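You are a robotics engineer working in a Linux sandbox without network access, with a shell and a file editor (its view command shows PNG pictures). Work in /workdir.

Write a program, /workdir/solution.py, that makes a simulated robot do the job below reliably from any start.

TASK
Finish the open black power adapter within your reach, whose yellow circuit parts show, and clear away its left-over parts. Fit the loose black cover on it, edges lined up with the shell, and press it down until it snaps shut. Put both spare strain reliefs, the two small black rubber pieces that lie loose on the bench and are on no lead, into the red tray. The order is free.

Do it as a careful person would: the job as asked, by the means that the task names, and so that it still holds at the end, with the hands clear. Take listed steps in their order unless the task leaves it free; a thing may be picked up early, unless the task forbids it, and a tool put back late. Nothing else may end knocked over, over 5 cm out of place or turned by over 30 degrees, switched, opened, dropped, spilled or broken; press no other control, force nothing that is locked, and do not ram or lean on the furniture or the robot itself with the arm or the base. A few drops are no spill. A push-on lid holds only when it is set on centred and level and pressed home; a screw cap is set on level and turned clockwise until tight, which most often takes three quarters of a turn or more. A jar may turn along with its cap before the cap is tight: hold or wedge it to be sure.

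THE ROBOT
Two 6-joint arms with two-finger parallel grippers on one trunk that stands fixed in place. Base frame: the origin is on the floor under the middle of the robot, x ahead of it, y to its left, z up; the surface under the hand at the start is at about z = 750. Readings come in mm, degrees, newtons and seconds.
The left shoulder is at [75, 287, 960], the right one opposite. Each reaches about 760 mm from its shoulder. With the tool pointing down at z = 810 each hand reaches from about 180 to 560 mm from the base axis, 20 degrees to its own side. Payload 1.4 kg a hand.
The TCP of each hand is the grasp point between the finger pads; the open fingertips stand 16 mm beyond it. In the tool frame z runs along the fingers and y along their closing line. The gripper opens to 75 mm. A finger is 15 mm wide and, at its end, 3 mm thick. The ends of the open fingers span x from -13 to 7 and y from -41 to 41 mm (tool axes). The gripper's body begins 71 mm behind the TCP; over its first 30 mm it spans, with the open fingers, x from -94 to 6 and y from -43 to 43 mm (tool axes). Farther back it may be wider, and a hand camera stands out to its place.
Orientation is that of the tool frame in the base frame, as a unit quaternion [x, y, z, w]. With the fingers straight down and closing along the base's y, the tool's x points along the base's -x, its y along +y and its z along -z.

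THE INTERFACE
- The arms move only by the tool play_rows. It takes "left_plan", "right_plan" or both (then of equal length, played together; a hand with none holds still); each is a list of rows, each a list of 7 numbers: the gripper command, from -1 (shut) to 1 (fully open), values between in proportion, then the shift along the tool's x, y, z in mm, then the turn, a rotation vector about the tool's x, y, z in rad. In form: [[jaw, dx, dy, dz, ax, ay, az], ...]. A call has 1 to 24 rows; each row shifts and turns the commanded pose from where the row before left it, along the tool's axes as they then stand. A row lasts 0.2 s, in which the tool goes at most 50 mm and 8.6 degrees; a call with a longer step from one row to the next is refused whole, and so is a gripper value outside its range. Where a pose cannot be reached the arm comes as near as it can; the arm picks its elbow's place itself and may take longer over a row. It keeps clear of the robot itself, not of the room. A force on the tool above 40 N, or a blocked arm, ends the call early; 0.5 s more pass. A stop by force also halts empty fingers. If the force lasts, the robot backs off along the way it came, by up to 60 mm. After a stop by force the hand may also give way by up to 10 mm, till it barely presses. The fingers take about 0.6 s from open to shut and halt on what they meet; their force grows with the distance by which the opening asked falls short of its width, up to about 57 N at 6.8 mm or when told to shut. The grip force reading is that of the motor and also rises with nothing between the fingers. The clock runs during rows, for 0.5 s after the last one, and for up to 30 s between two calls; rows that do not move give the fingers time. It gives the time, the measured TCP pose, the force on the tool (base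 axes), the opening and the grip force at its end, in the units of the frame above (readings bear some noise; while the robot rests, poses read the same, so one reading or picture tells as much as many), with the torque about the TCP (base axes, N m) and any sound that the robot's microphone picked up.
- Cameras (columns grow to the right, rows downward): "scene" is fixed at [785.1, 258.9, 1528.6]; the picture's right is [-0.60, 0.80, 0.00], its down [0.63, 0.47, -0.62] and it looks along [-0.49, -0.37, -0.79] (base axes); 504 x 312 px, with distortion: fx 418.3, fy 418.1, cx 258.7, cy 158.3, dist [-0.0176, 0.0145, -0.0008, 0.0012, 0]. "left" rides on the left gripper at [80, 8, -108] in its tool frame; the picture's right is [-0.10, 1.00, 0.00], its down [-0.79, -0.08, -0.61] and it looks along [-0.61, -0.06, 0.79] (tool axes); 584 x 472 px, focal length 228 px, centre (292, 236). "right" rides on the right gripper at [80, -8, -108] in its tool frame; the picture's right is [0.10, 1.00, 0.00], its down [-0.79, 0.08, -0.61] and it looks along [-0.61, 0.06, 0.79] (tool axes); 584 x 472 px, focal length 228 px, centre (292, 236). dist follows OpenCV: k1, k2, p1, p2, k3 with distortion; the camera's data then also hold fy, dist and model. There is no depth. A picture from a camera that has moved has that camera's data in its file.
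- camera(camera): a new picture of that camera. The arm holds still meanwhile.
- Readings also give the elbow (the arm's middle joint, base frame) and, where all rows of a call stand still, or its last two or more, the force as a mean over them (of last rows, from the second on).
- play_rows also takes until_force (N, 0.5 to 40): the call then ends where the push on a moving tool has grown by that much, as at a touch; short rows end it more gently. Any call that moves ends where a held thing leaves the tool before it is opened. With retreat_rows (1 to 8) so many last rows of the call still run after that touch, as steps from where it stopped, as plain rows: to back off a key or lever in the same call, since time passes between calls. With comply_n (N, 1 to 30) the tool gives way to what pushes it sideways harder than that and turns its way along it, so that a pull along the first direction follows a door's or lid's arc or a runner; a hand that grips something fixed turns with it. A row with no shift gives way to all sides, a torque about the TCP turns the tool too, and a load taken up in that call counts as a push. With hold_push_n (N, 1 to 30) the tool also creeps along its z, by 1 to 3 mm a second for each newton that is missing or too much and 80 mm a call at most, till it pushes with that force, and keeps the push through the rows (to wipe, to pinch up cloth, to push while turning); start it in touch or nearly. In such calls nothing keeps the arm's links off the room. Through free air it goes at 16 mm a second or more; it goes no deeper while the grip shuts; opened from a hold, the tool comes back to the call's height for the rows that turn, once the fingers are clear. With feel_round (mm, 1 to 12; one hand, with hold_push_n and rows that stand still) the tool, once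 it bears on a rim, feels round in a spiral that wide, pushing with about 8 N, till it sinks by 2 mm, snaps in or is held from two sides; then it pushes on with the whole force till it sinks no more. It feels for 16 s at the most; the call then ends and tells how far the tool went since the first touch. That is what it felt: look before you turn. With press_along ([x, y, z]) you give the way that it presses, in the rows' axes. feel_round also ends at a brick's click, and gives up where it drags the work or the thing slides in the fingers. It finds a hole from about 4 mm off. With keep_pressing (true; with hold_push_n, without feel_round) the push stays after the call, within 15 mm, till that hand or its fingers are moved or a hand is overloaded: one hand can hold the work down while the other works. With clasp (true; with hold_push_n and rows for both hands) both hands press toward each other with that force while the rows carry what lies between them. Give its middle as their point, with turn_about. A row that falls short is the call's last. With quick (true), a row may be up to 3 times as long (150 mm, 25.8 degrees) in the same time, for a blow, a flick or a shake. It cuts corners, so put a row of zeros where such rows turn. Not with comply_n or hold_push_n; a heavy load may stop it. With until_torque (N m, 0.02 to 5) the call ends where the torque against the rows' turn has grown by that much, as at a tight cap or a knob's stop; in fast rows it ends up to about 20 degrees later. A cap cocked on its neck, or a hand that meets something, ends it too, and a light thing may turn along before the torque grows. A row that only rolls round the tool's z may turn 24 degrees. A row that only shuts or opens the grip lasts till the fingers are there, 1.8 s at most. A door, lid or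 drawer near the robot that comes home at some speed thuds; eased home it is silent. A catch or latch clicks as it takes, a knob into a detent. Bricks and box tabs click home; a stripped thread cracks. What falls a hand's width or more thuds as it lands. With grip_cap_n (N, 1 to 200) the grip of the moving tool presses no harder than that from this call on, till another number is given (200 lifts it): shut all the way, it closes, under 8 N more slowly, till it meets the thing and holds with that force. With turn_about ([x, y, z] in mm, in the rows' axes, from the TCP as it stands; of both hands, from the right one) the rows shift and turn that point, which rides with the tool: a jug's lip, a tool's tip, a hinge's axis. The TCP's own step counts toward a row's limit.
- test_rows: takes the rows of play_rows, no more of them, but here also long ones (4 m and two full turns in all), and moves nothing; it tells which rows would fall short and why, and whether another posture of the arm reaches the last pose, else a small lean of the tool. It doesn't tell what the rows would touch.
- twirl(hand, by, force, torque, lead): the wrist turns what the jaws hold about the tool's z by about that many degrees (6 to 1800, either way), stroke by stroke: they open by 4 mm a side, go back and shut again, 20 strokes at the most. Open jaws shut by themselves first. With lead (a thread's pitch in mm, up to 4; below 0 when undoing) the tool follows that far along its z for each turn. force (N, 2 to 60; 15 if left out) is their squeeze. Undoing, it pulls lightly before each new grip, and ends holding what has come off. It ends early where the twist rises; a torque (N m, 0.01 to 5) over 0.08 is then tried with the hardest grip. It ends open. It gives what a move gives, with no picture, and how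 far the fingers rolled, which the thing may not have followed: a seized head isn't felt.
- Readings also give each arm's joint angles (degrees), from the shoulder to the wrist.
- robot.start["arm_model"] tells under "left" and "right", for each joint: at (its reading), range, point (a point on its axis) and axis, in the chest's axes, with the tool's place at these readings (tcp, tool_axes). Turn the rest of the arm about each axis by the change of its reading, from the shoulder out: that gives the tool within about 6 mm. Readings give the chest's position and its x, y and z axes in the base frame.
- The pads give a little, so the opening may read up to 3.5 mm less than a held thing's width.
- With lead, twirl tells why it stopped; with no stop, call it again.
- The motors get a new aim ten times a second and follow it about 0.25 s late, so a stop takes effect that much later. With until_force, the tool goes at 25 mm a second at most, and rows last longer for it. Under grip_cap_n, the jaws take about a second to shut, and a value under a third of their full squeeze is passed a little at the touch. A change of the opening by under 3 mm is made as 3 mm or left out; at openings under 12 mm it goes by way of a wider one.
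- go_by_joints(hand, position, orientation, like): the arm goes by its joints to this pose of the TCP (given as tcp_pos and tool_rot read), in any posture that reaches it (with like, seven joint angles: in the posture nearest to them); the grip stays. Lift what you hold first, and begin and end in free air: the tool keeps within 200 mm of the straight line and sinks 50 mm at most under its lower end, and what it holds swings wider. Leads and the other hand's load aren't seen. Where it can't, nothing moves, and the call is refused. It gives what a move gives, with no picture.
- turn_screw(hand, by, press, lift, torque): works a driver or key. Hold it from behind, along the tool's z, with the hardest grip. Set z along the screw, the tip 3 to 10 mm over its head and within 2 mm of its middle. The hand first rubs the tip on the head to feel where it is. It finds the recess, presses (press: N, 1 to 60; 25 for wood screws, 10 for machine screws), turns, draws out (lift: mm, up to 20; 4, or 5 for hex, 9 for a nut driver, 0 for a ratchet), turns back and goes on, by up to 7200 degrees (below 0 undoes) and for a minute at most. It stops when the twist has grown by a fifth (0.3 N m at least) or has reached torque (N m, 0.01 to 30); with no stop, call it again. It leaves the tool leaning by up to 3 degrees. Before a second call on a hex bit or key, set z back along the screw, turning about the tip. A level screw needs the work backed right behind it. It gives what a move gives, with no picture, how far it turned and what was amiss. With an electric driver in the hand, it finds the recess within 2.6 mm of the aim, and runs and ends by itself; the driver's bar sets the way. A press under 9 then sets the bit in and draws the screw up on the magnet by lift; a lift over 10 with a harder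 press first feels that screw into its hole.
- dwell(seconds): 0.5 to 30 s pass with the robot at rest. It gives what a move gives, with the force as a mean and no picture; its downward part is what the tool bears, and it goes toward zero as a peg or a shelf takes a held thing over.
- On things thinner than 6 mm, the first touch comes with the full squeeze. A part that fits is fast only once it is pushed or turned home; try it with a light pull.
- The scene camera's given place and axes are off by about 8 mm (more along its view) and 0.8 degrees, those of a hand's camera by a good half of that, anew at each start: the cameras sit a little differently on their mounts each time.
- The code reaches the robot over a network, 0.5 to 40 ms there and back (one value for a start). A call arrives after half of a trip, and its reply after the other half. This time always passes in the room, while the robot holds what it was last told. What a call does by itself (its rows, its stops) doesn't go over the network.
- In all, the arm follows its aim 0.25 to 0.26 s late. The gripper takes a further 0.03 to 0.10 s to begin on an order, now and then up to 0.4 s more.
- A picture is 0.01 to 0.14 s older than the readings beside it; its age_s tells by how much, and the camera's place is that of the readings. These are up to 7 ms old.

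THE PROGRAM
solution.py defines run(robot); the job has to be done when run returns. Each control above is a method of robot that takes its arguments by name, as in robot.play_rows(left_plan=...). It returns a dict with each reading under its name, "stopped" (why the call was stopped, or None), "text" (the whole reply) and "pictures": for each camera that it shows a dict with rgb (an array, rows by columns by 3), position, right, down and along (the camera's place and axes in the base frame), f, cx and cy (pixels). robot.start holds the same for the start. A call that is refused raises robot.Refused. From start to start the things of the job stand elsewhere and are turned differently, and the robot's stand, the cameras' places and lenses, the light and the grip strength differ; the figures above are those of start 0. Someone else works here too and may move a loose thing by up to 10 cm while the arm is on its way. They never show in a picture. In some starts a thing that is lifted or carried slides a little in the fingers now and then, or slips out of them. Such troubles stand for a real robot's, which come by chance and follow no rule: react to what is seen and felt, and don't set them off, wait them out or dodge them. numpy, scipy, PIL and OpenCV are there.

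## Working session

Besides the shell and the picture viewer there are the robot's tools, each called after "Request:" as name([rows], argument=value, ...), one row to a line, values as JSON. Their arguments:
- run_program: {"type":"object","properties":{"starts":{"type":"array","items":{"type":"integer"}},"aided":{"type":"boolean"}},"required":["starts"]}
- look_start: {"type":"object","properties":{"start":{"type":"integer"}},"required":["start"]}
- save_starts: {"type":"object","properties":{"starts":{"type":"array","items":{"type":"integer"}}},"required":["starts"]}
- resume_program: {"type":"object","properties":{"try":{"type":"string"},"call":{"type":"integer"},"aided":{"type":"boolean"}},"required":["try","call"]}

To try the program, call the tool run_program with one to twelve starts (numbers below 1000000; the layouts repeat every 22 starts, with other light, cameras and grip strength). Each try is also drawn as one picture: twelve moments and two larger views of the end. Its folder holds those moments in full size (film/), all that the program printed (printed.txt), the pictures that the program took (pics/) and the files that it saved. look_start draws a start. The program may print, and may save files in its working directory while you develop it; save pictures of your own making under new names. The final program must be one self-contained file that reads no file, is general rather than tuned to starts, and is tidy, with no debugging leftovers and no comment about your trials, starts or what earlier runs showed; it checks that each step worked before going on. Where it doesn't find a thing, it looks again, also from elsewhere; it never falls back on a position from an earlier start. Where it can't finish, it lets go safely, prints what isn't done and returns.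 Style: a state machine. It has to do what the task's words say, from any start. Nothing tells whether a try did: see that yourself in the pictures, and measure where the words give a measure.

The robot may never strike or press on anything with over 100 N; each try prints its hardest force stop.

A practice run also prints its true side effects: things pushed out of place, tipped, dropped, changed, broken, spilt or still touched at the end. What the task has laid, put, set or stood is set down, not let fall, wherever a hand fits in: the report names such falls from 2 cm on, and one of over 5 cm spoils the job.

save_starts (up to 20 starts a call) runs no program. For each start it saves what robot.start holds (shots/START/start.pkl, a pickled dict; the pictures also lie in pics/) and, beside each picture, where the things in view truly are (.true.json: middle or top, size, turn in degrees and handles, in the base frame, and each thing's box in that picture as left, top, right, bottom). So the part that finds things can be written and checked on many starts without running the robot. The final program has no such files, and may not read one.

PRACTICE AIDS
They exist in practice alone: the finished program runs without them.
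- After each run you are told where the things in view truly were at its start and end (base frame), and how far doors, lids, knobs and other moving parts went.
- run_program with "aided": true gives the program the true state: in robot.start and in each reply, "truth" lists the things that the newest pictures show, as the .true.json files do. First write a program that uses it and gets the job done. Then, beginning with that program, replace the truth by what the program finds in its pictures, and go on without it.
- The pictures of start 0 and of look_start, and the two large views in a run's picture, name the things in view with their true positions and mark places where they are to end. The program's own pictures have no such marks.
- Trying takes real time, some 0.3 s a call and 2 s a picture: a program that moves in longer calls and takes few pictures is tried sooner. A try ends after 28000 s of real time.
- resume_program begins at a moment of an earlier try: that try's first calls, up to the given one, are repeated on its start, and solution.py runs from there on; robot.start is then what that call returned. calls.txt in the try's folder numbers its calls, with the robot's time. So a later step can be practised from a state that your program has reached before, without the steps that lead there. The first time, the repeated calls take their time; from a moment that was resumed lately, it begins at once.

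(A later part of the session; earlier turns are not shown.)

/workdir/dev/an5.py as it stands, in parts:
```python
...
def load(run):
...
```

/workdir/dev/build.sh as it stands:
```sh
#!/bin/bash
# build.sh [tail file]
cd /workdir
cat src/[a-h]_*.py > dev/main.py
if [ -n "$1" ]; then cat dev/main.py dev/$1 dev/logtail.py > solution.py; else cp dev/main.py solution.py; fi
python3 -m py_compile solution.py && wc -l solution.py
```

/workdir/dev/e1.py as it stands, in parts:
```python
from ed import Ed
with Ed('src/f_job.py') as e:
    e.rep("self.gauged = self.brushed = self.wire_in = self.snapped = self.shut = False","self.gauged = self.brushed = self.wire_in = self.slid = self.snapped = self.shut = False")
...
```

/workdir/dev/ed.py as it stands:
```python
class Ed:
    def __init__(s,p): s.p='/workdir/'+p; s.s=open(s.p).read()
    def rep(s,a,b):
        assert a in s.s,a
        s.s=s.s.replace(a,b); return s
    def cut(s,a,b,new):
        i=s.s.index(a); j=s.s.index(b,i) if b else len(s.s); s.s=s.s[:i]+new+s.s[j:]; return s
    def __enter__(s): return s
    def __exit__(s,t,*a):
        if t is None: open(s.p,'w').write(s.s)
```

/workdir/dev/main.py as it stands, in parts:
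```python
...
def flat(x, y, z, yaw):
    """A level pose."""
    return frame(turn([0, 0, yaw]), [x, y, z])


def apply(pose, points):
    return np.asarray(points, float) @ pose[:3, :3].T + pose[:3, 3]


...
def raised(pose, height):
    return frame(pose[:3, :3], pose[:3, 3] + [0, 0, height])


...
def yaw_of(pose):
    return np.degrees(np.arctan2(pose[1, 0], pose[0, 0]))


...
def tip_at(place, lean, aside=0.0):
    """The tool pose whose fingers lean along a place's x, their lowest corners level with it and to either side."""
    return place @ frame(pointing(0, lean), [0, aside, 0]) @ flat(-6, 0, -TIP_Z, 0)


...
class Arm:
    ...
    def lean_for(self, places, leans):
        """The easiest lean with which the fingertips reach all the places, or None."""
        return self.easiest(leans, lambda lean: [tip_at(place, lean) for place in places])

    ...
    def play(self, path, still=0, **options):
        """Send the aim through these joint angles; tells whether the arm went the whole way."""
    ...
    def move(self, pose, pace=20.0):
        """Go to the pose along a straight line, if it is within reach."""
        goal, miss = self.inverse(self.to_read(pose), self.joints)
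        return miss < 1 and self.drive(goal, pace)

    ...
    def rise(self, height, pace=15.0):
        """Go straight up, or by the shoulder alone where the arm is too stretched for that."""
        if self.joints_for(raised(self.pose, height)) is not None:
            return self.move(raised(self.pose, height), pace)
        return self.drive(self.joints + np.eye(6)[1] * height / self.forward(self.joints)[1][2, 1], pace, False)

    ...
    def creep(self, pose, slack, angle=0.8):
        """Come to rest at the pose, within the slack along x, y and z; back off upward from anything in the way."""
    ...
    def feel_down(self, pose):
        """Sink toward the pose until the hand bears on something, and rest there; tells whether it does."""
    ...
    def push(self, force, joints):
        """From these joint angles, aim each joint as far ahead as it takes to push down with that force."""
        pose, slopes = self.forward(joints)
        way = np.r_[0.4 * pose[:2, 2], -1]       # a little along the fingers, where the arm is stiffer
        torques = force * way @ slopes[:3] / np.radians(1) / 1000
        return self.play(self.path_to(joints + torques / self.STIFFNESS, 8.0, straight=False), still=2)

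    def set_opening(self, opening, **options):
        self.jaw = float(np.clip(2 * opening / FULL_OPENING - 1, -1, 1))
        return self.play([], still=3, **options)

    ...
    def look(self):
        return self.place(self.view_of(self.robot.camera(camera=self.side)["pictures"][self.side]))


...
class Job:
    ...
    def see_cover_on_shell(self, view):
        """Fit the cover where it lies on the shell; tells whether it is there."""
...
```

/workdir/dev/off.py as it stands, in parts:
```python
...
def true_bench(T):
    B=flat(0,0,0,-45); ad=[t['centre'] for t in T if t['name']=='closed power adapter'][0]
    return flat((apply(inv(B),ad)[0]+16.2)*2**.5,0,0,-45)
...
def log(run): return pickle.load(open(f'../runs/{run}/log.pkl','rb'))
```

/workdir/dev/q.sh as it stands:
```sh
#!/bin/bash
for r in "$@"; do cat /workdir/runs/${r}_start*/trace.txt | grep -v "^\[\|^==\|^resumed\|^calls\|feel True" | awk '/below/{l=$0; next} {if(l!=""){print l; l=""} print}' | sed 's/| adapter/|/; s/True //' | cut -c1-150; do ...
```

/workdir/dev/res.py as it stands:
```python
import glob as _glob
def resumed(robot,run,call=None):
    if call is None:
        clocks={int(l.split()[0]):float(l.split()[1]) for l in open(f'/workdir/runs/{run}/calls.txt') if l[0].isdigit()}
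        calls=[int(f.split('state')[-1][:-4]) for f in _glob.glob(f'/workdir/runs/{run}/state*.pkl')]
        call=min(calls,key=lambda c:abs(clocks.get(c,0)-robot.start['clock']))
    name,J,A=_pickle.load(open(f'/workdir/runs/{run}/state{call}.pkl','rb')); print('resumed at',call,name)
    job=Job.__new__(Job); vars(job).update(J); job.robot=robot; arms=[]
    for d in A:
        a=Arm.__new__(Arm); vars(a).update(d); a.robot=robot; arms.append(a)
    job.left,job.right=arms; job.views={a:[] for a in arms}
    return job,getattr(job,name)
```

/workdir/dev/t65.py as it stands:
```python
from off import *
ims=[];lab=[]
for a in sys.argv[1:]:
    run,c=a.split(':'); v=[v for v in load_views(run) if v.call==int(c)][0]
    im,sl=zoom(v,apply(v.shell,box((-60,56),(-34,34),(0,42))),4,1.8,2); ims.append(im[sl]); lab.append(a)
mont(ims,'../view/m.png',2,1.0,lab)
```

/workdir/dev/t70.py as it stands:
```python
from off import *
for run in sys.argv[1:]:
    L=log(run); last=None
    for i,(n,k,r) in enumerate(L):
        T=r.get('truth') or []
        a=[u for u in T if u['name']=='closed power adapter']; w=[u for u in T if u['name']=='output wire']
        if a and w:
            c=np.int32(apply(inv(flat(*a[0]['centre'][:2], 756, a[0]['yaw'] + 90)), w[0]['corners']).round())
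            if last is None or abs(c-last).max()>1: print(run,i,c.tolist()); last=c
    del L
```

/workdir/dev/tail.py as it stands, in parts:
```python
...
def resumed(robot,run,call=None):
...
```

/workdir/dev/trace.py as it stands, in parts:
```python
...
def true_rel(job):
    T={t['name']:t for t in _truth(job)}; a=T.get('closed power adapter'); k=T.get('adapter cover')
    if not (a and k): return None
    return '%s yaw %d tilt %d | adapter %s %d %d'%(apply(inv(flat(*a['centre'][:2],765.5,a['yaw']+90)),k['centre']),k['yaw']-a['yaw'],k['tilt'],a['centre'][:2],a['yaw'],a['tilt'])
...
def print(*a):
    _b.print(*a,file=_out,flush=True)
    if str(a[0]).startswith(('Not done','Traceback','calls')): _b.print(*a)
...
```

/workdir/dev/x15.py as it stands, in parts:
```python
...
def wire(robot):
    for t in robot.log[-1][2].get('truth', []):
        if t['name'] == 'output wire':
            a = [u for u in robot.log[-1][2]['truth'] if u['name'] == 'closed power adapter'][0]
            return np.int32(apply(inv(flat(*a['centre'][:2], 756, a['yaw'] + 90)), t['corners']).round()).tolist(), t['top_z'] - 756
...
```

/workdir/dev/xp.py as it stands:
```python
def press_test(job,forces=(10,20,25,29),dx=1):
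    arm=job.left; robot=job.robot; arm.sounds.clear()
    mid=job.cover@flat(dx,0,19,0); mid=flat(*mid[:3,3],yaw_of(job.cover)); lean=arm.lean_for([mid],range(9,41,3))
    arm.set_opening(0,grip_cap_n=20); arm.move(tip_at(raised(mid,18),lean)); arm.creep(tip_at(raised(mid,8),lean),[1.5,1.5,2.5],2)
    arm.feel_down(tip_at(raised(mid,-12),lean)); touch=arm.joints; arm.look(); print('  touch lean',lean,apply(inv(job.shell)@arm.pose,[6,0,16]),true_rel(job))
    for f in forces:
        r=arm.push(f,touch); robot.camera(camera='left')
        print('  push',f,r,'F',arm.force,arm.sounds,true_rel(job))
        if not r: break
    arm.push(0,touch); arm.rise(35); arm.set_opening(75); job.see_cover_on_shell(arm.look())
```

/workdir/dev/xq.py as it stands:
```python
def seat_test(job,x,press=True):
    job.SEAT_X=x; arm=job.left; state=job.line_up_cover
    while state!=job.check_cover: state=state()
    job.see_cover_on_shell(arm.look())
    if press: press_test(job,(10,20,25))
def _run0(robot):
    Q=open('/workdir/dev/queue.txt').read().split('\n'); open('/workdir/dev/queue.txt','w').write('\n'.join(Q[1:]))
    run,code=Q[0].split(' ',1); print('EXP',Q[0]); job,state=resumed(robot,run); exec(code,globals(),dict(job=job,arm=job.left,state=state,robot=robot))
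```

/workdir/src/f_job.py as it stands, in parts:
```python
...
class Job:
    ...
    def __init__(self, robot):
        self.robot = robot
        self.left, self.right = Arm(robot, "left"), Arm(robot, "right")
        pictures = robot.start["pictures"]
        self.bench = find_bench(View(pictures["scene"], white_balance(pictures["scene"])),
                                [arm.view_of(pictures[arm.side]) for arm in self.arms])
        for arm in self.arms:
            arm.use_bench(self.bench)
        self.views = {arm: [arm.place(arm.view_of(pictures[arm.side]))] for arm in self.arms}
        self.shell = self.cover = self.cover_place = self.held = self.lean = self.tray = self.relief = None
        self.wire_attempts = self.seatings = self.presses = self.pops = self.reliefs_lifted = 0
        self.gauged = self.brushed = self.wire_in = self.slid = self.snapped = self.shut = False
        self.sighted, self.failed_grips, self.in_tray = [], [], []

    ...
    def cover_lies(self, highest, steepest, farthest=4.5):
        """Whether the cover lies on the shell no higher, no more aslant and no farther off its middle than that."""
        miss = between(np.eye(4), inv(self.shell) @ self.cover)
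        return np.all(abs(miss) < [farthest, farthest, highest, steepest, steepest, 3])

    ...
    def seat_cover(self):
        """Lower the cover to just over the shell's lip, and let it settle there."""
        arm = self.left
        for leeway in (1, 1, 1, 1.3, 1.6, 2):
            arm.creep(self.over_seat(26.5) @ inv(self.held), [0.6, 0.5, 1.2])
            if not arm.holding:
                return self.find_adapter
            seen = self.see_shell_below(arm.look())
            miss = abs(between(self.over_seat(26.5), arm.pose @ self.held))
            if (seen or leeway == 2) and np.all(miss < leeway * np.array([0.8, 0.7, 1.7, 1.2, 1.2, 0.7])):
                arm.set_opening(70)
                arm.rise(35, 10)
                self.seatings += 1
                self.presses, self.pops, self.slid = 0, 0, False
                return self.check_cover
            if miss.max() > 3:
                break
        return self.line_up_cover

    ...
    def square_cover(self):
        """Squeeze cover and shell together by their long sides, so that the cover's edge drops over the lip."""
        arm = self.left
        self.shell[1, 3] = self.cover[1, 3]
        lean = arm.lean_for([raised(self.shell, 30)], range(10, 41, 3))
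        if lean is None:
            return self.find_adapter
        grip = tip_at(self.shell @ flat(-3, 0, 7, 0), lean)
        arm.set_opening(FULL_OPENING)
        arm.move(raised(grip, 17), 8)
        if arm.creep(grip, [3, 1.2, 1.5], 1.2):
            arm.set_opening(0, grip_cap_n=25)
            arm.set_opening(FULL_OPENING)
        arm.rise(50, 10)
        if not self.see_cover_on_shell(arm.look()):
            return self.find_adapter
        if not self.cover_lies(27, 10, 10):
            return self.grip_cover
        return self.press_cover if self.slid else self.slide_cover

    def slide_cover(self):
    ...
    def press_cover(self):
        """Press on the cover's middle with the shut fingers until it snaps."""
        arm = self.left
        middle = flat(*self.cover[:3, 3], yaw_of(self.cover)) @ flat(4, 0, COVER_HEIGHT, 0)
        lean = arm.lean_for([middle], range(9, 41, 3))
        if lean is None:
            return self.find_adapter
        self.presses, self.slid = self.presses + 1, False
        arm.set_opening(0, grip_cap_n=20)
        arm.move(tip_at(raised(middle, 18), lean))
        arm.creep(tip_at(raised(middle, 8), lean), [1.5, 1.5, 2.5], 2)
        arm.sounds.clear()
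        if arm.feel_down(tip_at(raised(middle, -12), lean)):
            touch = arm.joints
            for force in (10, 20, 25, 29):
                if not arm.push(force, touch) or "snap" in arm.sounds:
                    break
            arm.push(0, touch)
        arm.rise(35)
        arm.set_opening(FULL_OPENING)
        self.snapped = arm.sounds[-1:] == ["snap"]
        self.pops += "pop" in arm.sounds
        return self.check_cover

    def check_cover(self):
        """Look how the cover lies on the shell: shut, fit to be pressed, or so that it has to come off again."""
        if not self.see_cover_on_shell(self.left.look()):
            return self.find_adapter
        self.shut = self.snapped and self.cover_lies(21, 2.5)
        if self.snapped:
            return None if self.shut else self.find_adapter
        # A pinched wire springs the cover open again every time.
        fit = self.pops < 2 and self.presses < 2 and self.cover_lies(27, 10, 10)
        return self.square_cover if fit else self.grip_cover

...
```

View /workdir/view/m.png

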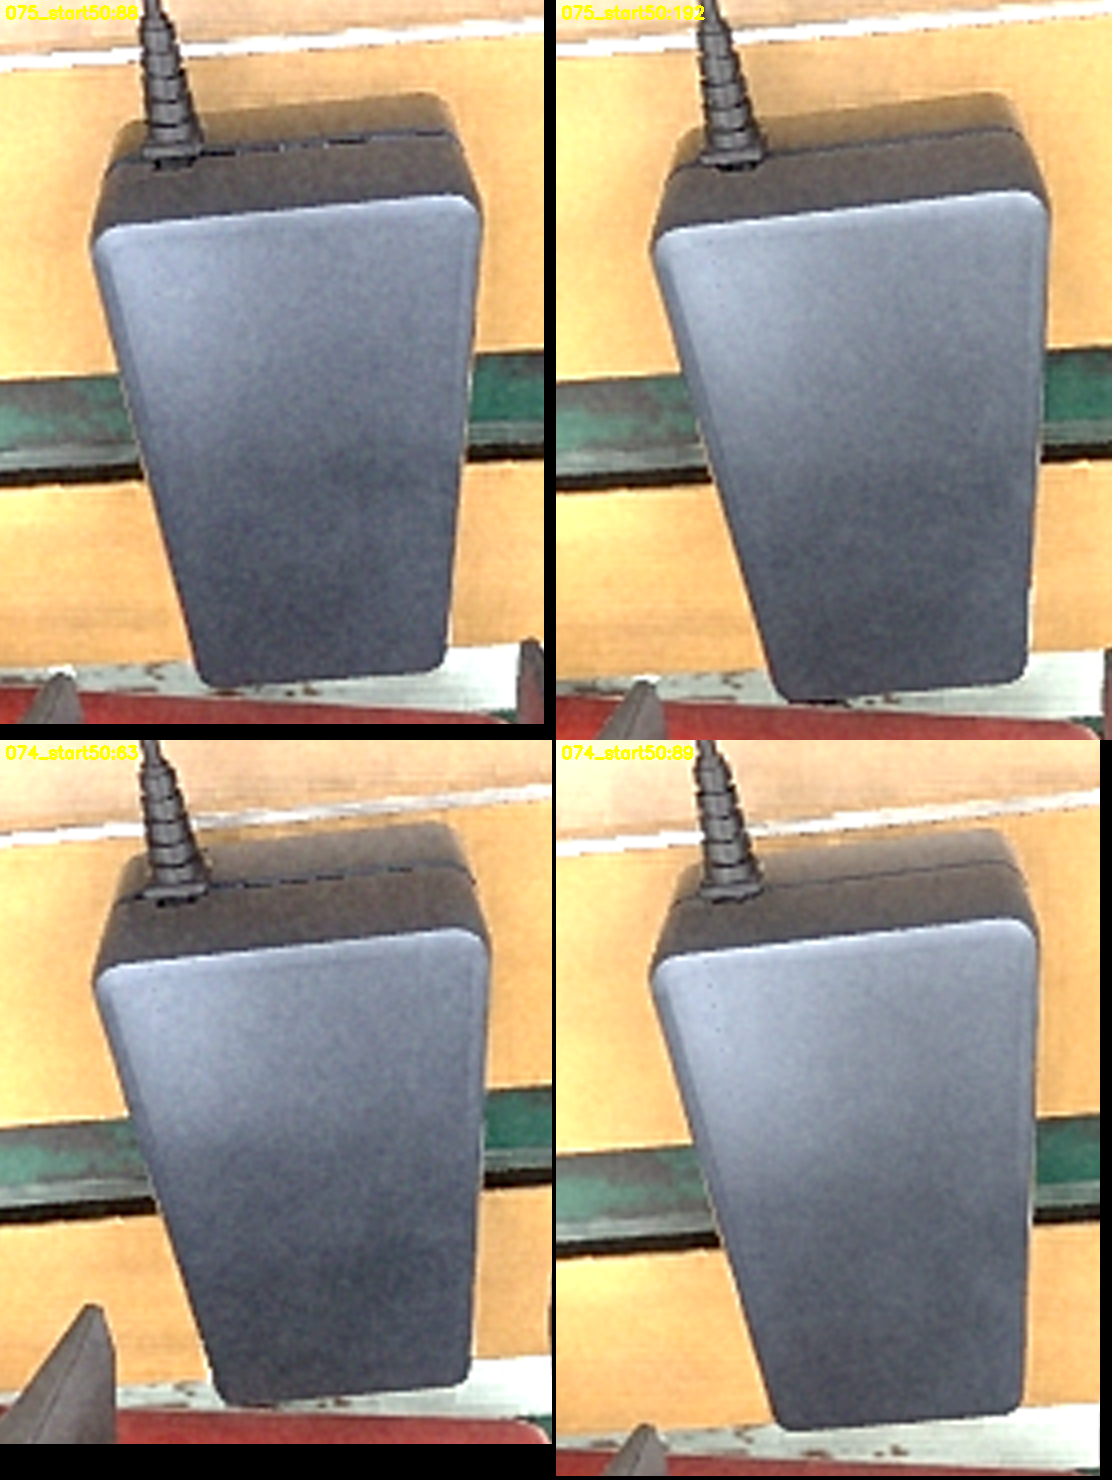

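```bash
cd /workdir/dev; sed -n 1,3p ../runs/075_start50/calls.txt | cut -c1-150; sed -n '395,402p' ../runs/075_start50/calls.txt | cut -c1-100; tail -2 ../runs/075_start50/calls.txt | cut -c1-100
cat >> xh.py <<'EOF'
def press2(job,dx,dy,forces,hold=0):
    arm=job.left; robot=job.robot; arm.sounds.clear()
    mid=flat(*job.cover[:3,3],yaw_of(job.cover))@flat(dx,dy,19,0); lean=arm.lean_for([mid],range(9,41,3))
    arm.set_opening(0,grip_cap_n=20); arm.move(tip_at(raised(mid,18),lean)); arm.creep(tip_at(raised(mid,8),lean),[1.5,1.5,2.5],2)
    arm.feel_down(tip_at(raised(mid,-12),lean)); touch=arm.joints; print('  touch',dx,dy,arm.sounds)
    for f in forces:
        r=arm.push(f,touch); robot.camera(camera='left')
        print('  push',f,r,'F',arm.force,arm.sounds,true_rel(job))
        if not r: break
    if hold: arm.play([],still=hold)
    arm.push(0,touch); arm.rise(35); arm.set_opening(75); print('  ',arm.sounds); job.see_cover_on_shell(arm.look())
    return arm.sounds[-1:]==['snap']
EOF
cat trace.py res.py xp.py xh.py xq.py > tail.py; ./build.sh tail.py
cat > queue.txt <<'EOF'
075_start50 job,state=resumed(robot,'075_start50',169); press2(job,4,0,(10,20,25,29),10) or press2(job,4,0,(10,20,25,29),10) or press2(job,4,-10,(10,20,25)) or press2(job,-8,0,(10,20,25))
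075_start50 job,state=resumed(robot,'075_start50',169); press2(job,0,-8,(10,20,25)) or press2(job,0,8,(10,20,25)) or press2(job,14,0,(10,20,25))
EOF
```

```text
1 5.2 s play_rows
2 6.0 s go_by_joints
3 7.9 s play_rows
395 337.4 s play_rows
396 339.1 s play_rows
397 339.1 s camera
398 342.3 s play_rows
399 343.7 s play_rows
400 345.0 s play_rows
401 345.7 s play_rows
402 346.4 s play_rows
588 523.8 s play_rows
589 523.8 s camera
1819 solution.py
```

Request:
resume_program(try="075_start50", call=566, aided=true)

```text
start 50: the program ran to its end; ended at 619 s after 116 calls; force stops 1, the hardest at 40 N; side effects: none; picture: runs/078_start50/film.png
truly, at the start (base frame, mm): closed power adapter middle [489.0, 84.0, 772.0], turned -133.0 degrees; spare strain relief middle [359.0, 197.0, 754.0], turned 35.0 degrees; red reject tray middle [586.0, -67.0, 775.0], turned -144.0 degrees; spare strain relief middle [452.0, -46.0, 760.0], turned -60.0 degrees; white rag middle [220.0, -60.0, 762.0], its own corners [[306.0, -40.0, 760.0], [252.0, -66.0, 753.0], [191.0, -156.0, 758.0], [138.0, 30.0, 742.0]], 49% lying open; output lead middle [419.0, 170.0, 756.0]; strain relief middle [435.0, 112.0, 773.0], turned -133.0 degrees; white rag middle [366.0, -293.0, 764.0], its own corners [[446.0, -257.0, 755.0], [387.0, -282.0, 751.0], [265.0, -352.0, 753.0], [365.0, -171.0, 751.0]], 40% lying open; coiled lead middle [471.0, 250.0, 755.0], turned 47.0 degrees; plug lead middle [496.0, 296.0, 752.0]; adapter cover middle [559.0, 149.0, 765.0], turned -135.0 degrees; barrel plug middle [547.0, 330.0, 755.0], turned -135.0 degrees
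truly, at the end (base frame, mm): closed power adapter middle [496.0, 76.0, 772.0], turned -134.0 degrees; spare strain relief middle [359.0, 197.0, 754.0], turned 35.0 degrees; red reject tray middle [586.0, -67.0, 775.0], turned -144.0 degrees; spare strain relief middle [452.0, -46.0, 760.0], turned -60.0 degrees; adapter cover middle [497.0, 76.0, 786.0], turned -134.0 degrees; strain relief middle [443.0, 104.0, 777.0], turned -140.0 degrees; output lead middle [426.0, 166.0, 758.0]; coiled lead middle [471.0, 250.0, 755.0], turned 47.0 degrees; plug lead middle [496.0, 296.0, 752.0]; white rag middle [366.0, -293.0, 764.0], its own corners [[446.0, -257.0, 755.0], [387.0, -282.0, 751.0], [265.0, -352.0, 753.0], [365.0, -171.0, 751.0]], 40% lying open; barrel plug middle [547.0, 330.0, 755.0], turned -135.0 degrees; white rag middle [220.0, -60.0, 762.0], its own corners [[306.0, -40.0, 760.0], [252.0, -66.0, 753.0], [191.0, -156.0, 758.0], [138.0, 30.0, 742.0]], 49% lying open; aluminium profile middle [707.0, -170.0, 770.0], turned -133.0 degrees; blue parts bin middle [502.0, -502.0, 1285.0], turned -135.0 degrees
calls 117 pictures 4
```

Request:
resume_program(try="075_start50", call=566, aided=true)

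```text
start 50: the program ran to its end; ended at 521 s after 23 calls; force stops 0; side effects: none; picture: runs/079_start50/film.png
truly, at the start (base frame, mm): closed power adapter middle [489.0, 84.0, 772.0], turned -133.0 degrees; spare strain relief middle [359.0, 197.0, 754.0], turned 35.0 degrees; red reject tray middle [586.0, -67.0, 775.0], turned -144.0 degrees; spare strain relief middle [452.0, -46.0, 760.0], turned -60.0 degrees; white rag middle [220.0, -60.0, 762.0], its own corners [[306.0, -40.0, 760.0], [252.0, -66.0, 753.0], [191.0, -156.0, 758.0], [138.0, 30.0, 742.0]], 49% lying open; output lead middle [419.0, 170.0, 756.0]; strain relief middle [435.0, 112.0, 773.0], turned -133.0 degrees; white rag middle [366.0, -293.0, 764.0], its own corners [[446.0, -257.0, 755.0], [387.0, -282.0, 751.0], [265.0, -352.0, 753.0], [365.0, -171.0, 751.0]], 40% lying open; coiled lead middle [471.0, 250.0, 755.0], turned 47.0 degrees; plug lead middle [496.0, 296.0, 752.0]; adapter cover middle [559.0, 149.0, 765.0], turned -135.0 degrees; barrel plug middle [547.0, 330.0, 755.0], turned -135.0 degrees
truly, at the end (base frame, mm): closed power adapter middle [492.0, 78.0, 772.0], turned -135.0 degrees; spare strain relief middle [359.0, 197.0, 754.0], turned 35.0 degrees; red reject tray middle [586.0, -67.0, 775.0], turned -144.0 degrees; spare strain relief middle [452.0, -46.0, 760.0], turned -60.0 degrees; adapter cover middle [497.0, 74.0, 802.0], turned -134.0 degrees; output wire middle [448.0, 92.0, 773.0]; strain relief middle [441.0, 109.0, 776.0], turned -135.0 degrees; output lead middle [424.0, 167.0, 756.0]; coiled lead middle [471.0, 250.0, 755.0], turned 47.0 degrees; white rag middle [366.0, -293.0, 764.0], its own corners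 [[446.0, -257.0, 755.0], [387.0, -282.0, 751.0], [265.0, -352.0, 753.0], [365.0, -171.0, 751.0]], 40% lying open; plug lead middle [496.0, 296.0, 752.0]; barrel plug middle [547.0, 330.0, 755.0], turned -135.0 degrees; white rag middle [220.0, -60.0, 762.0], its own corners [[306.0, -40.0, 760.0], [252.0, -66.0, 753.0], [191.0, -156.0, 758.0], [138.0, 30.0, 742.0]], 49% lying open; aluminium profile middle [707.0, -170.0, 770.0], turned -133.0 degrees; blue parts bin middle [502.0, -502.0, 1285.0], turned -135.0 degrees
calls 24 pictures 1
Traceback (most recent call last):
  File "solution.py", line 1815, in run
    _run(logged)
    ~~~~^^^^^^^^
  File "solution.py", line 1719, in run
    try: _run0(robot)
         ~~~~~^^^^^^^
  File "solution.py", line 1794, in _run0
    run,code=Q[0].split(' ',1); print('EXP',Q[0]); job,state=resumed(robot,run); exec(code,globals(),dict(job=job,arm=job.left,state=state,robot=robot))
                                                                                 ~~~~^^^^^^^^^^^^^^^^^^^^^^^^^^^^^^^^^^^^^^^^^^^^^^^^^^^^^^^^^^^^^^^^^^^
  File "<string>", line 1, in <module>
  File "solution.py", line 1777, in press2
    mid=flat(*job.cover[:3,3],yaw_of(job.cover))@flat(dx,dy,19,0); lean=arm.lean_for([mid],range(9,41,3))
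              ~~~~~~~~~^^^^^^
TypeError: 'NoneType' object is not subscriptable
```

```bash
cd /workdir/dev; ./q.sh 078 079 | grep -v "play_rows: heard"
```

```text
EXP 075_start50 job,state=resumed(robot,'075_start50',169); press2(job,4,0,(10,20,25,29),10) or press2(job,4,0,(10,20,25,29),10) or press2(job,4,-10,(
  touch 4 0 []
  push 10 F [-2.3 -1.2  9.6] [] [ 0.   0.  19.5] yaw 0 tilt 0 | [497.0, 77.0] -133 0
  push 20 F [-0.6 -1.3 18.4] [] [ 0.   0.  18.5] yaw 0 tilt 1 | [497.0, 77.0] -133 0
  push 25 F [-3.9 -0.4 22.4] ['snap'] [ 0.   0.  18.5] yaw 0 tilt 0 | [497.0, 77.0] -133 0
  push 29 F [-2.8 -1.2 26.7] ['snap'] [ 0.   0.  18.5] yaw 0 tilt 0 | [497.0, 77.0] -133 0
   ['snap', 'pop']
  #25 on shell [-1.2 -0.2 21.  -6.3  1.9 -1.3] truth [-1.4  0.  22.5] yaw 1 tilt 8 | [496.0, 76.0] -134 0
  touch 4 0 []
  push 10 F [-4.   0.1 11.6] [] [-0.7  2.1 28.5] yaw 1 tilt 16 | [496.0, 76.0] -134 0
   #44 play_rows: stopped in row 4 (left hand): the force on the tool passed its limit at 40 N (the readings are from after the stop); the commanded p
  push 20 False F [-3.  -1.1  0.4] [] [ 0.1  5.7 34.5] yaw 2 tilt 27 | [496.0, 76.0] -134 0
   []
  #51 on shell [-0.4 -0.3 22.6 -7.6 -3.6 -2.6] truth [-1.4  1.4 23.5] yaw -1 tilt 7 | [496.0, 76.0] -134 0
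  touch 4 -10 []
  push 10 F [-2.9 -0.8  9.2] [] [ 0.7  0.7 20.5] yaw 0 tilt 3 | [496.0, 76.0] -134 0
  push 20 F [-0.1  0.8 18.3] [] [ 0.7  0.7 20.5] yaw 0 tilt 3 | [496.0, 76.0] -134 0
  push 25 F [-2.4 -0.6 22.7] [] [ 0.7  0.7 20.5] yaw 0 tilt 3 | [496.0, 76.0] -134 0
   []
  #88 on shell [ 0.   0.  18.3  0.2 -0.7  0. ] truth [ 0.7  0.7 20.5] yaw 0 tilt 3 | [496.0, 76.0] -134 0
  touch -8 0 []
  push 10 F [-2.3 -1.3  9.9] [] [ 0.7  0.7 20.5] yaw 0 tilt 3 | [496.0, 76.0] -134 0
  push 20 F [-3.9 -1.1 17.9] [] [ 0.7  0.7 20.5] yaw 0 tilt 3 | [496.0, 76.0] -134 0
  push 25 F [-0.1 -0.  22.7] [] [ 0.7  0.7 20.5] yaw 0 tilt 3 | [496.0, 76.0] -134 0
   []
  #116 on shell [ 0.   0.  19.3  0.2  0.2 -0. ] truth [ 0.7  0.7 20.5] yaw 0 tilt 3 | [496.0, 76.0] -134 0
EXP 075_start50 job,state=resumed(robot,'075_start50',169); press2(job,0,-8,(10,20,25)) or press2(job,0,8,(10,20,25)) or press2(job,14,0,(10,20,25))
  touch 0 -8 []
  push 10 F [-4.  -0.5  9.1] [] [ 0.   0.  19.5] yaw 0 tilt 0 | [497.0, 77.0] -133 0
  push 20 F [ 0.2  0.9 18.4] ['snap'] [ 0.   0.  18.5] yaw 0 tilt 0 | [497.0, 77.0] -133 0
  push 25 F [-2.1 -0.1 22.7] ['snap'] [ 0.   0.  18.5] yaw 0 tilt 0 | [497.0, 77.0] -133 0
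   ['snap', 'pop']
  #23 on shell None truth [ 6.4  0.7 36.5] yaw 1 tilt 25 | [492.0, 78.0] -135 0
Traceback (most recent call last):
  File "solution.py", line 1815, in run
    _run(logged)
    ~~~~^^^^^^^^
  File "solution.py", line 1719, in run
    try: _run0(robot)
         ~~~~~^^^^^^^
  File "solution.py", line 1794, in _run0
    run,code=Q[0].split(' ',1); print('EXP',Q[0]); job,state=resumed(robot,run); exec(code,globals(),dict(job=job,arm=job.left,state=state,robot=robot
                                                                                 ~~~~^^^^^^^^^^^^^^^^^^^^^^^^^^^^^^^^^^^^^^^^^^^^^^^^^^^^^^^^^^^^^^^^^
  File "<string>", line 1, in <module>
  File "solution.py", line 1777, in press2
    mid=flat(*job.cover[:3,3],yaw_of(job.cover))@flat(dx,dy,19,0); lean=arm.lean_for([mid],range(9,41,3))
              ~~~~~~~~~^^^^^^
TypeError: 'NoneType' object is not subscriptable
```

```bash
cd /workdir/dev; python3 t70.py 079_start50 078_start50; python3 t65.py 079_start50:23 078_start50:25 078_start50:51 078_start50:116
```

```text
079_start50 23 [[-40, -25, 19], [-30, -13, 9], [-48, -14, 21], [-47, -28, 20]]
078_start50 46 [[-31, -14, 9], [-39, -7, 24], [-47, -12, 22], [-48, -18, 21]]
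```

View /workdir/view/m.png

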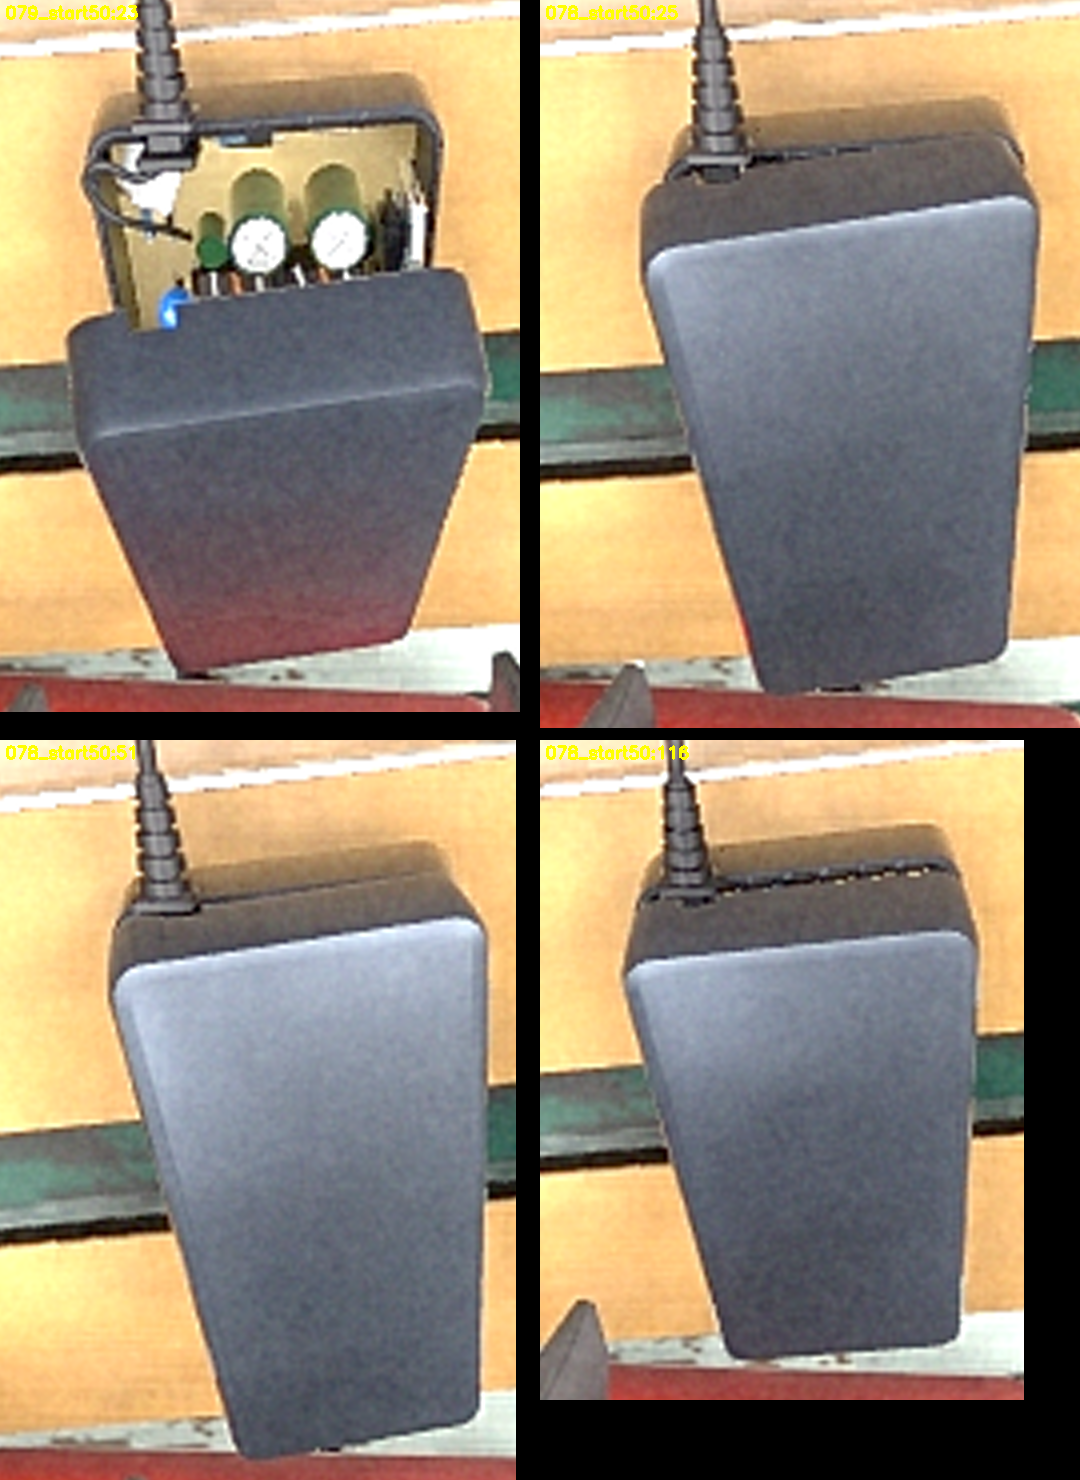

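```bash
cd /workdir/dev; cat > e2.py <<'EOF'
from ed import Ed
with Ed('src/f_job.py') as e:
    e.rep("""        if not self.cover_lies(27, 10, 10):
            return self.grip_cover
        return self.press_cover if self.slid else self.slide_cover
""","""        if not self.slid:
            return self.press_cover if self.presses == 0 and self.cover_lies(20.5, 2.5) else self.slide_cover
        return self.press_cover if self.cover_lies(20.5 + 1.5 * self.seatings, 1.5 + 1.5 * self.seatings, 10) else self.grip_cover
""")
    e.rep("self.presses, self.pops, self.slid = 0, 0, False","self.presses, self.slid, self.popped = 0, False, False")
    e.rep("""        self.pops += "pop" in arm.sounds
""","""        self.popped = "pop" in arm.sounds
""")
    e.rep("self.presses = self.pops = self.reliefs_lifted = 0","self.presses = self.reliefs_lifted = self.searches = 0")
    e.rep("self.slid = self.snapped = self.shut = False","self.slid = self.snapped = self.popped = self.shut = False")
    e.rep("""        # A pinched wire springs the cover open again every time.
        fit = self.pops < 2 and self.presses < 2 and self.cover_lies(27, 10, 10)
""","""        # A cover that springs open again has pinched the wire.
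        fit = not self.popped and self.presses < 2 and self.cover_lies(27, 10, 10)
""")
EOF
python3 e2.py; ./build.sh
cat > t71.py <<'EOF'
# keep small copies of the right hand's search views, with the true reliefs in the bench frame
from off import *
import os
run=sys.argv[1]; L=log(run); T0=L[0][2].get('truth'); 
if not T0: sys.exit()
try: B=true_bench(T0)
except Exception: sys.exit()
truth={i:r.get('truth') for i,(n,k,r) in enumerate(L) if n=='camera'}; del L
D=pickle.load(open(f'../runs/{run}/views.pkl','rb'))
if not isinstance(D,list): sys.exit()
out=[]; 
for d in D:
    if not isinstance(d,dict) or not d['placed'] or d.get('side')!='right' or d['opening']<70: continue
    if any(norm(d['pose'][:3,3]-o['pose'][:3,3])<12 for o in out): continue
    T=truth.get(d['call']) or []
    d['true']=[apply(inv(B),t['centre']) for t in T if t['name']=='spare strain relief']
    d['rgb']=np.float16(d['rgb']*d.get('gain',1)); d.pop('gain',None); out.append(d)
os.makedirs('../view/set',exist_ok=True); pickle.dump(out,open(f'../view/set/{run}.pkl','wb')); print(run,len(out))
EOF
for r in $(ls -d ../runs/0{41,43,48,53,54,58,72}_*); do python3 t71.py $(basename $r) 2>&1 | tail -1; done; ls ../runs | grep 032; cat t63.py
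```

```text
1626 solution.py
041_start0 0
041_start1 6
043_start2 0
043_start7 0
048_start0 0
048_start9 0
053_start44 21
053_start53 6
054_start45 6
054_start46 5
054_start47 6
054_start48 6
054_start49 5
054_start50 5
058_start45 5
058_start49 22
058_start50 9
058_start51 6
058_start52 7
058_start54 6
072_start45 5
072_start49 22
072_start50 8
072_start55 20
032_start12
032_start15
032_start20
032_start37
032_start7
from off import *
import os
from multiprocessing import Pool
def one(s):
    B,T,V=start_views(s); TB=true_bench(T); tr,su=find_tray(V[2],B)
    return s,P(inv(TB)@B)[[0,5]],[v.placed for v in V[:2]],su
if __name__=='__main__':
    Rs=Pool(2).map(one,sorted(int(s) for s in os.listdir('../shots')))
    D=np.array([r[1] for r in Rs]); print(D.min(0),D.max(0))
    print('unplaced',[(r[0],r[2]) for r in Rs if not all(r[2])]); print('no tray',[(r[0],round(r[3],2)) for r in Rs if r[3]<.8])
```

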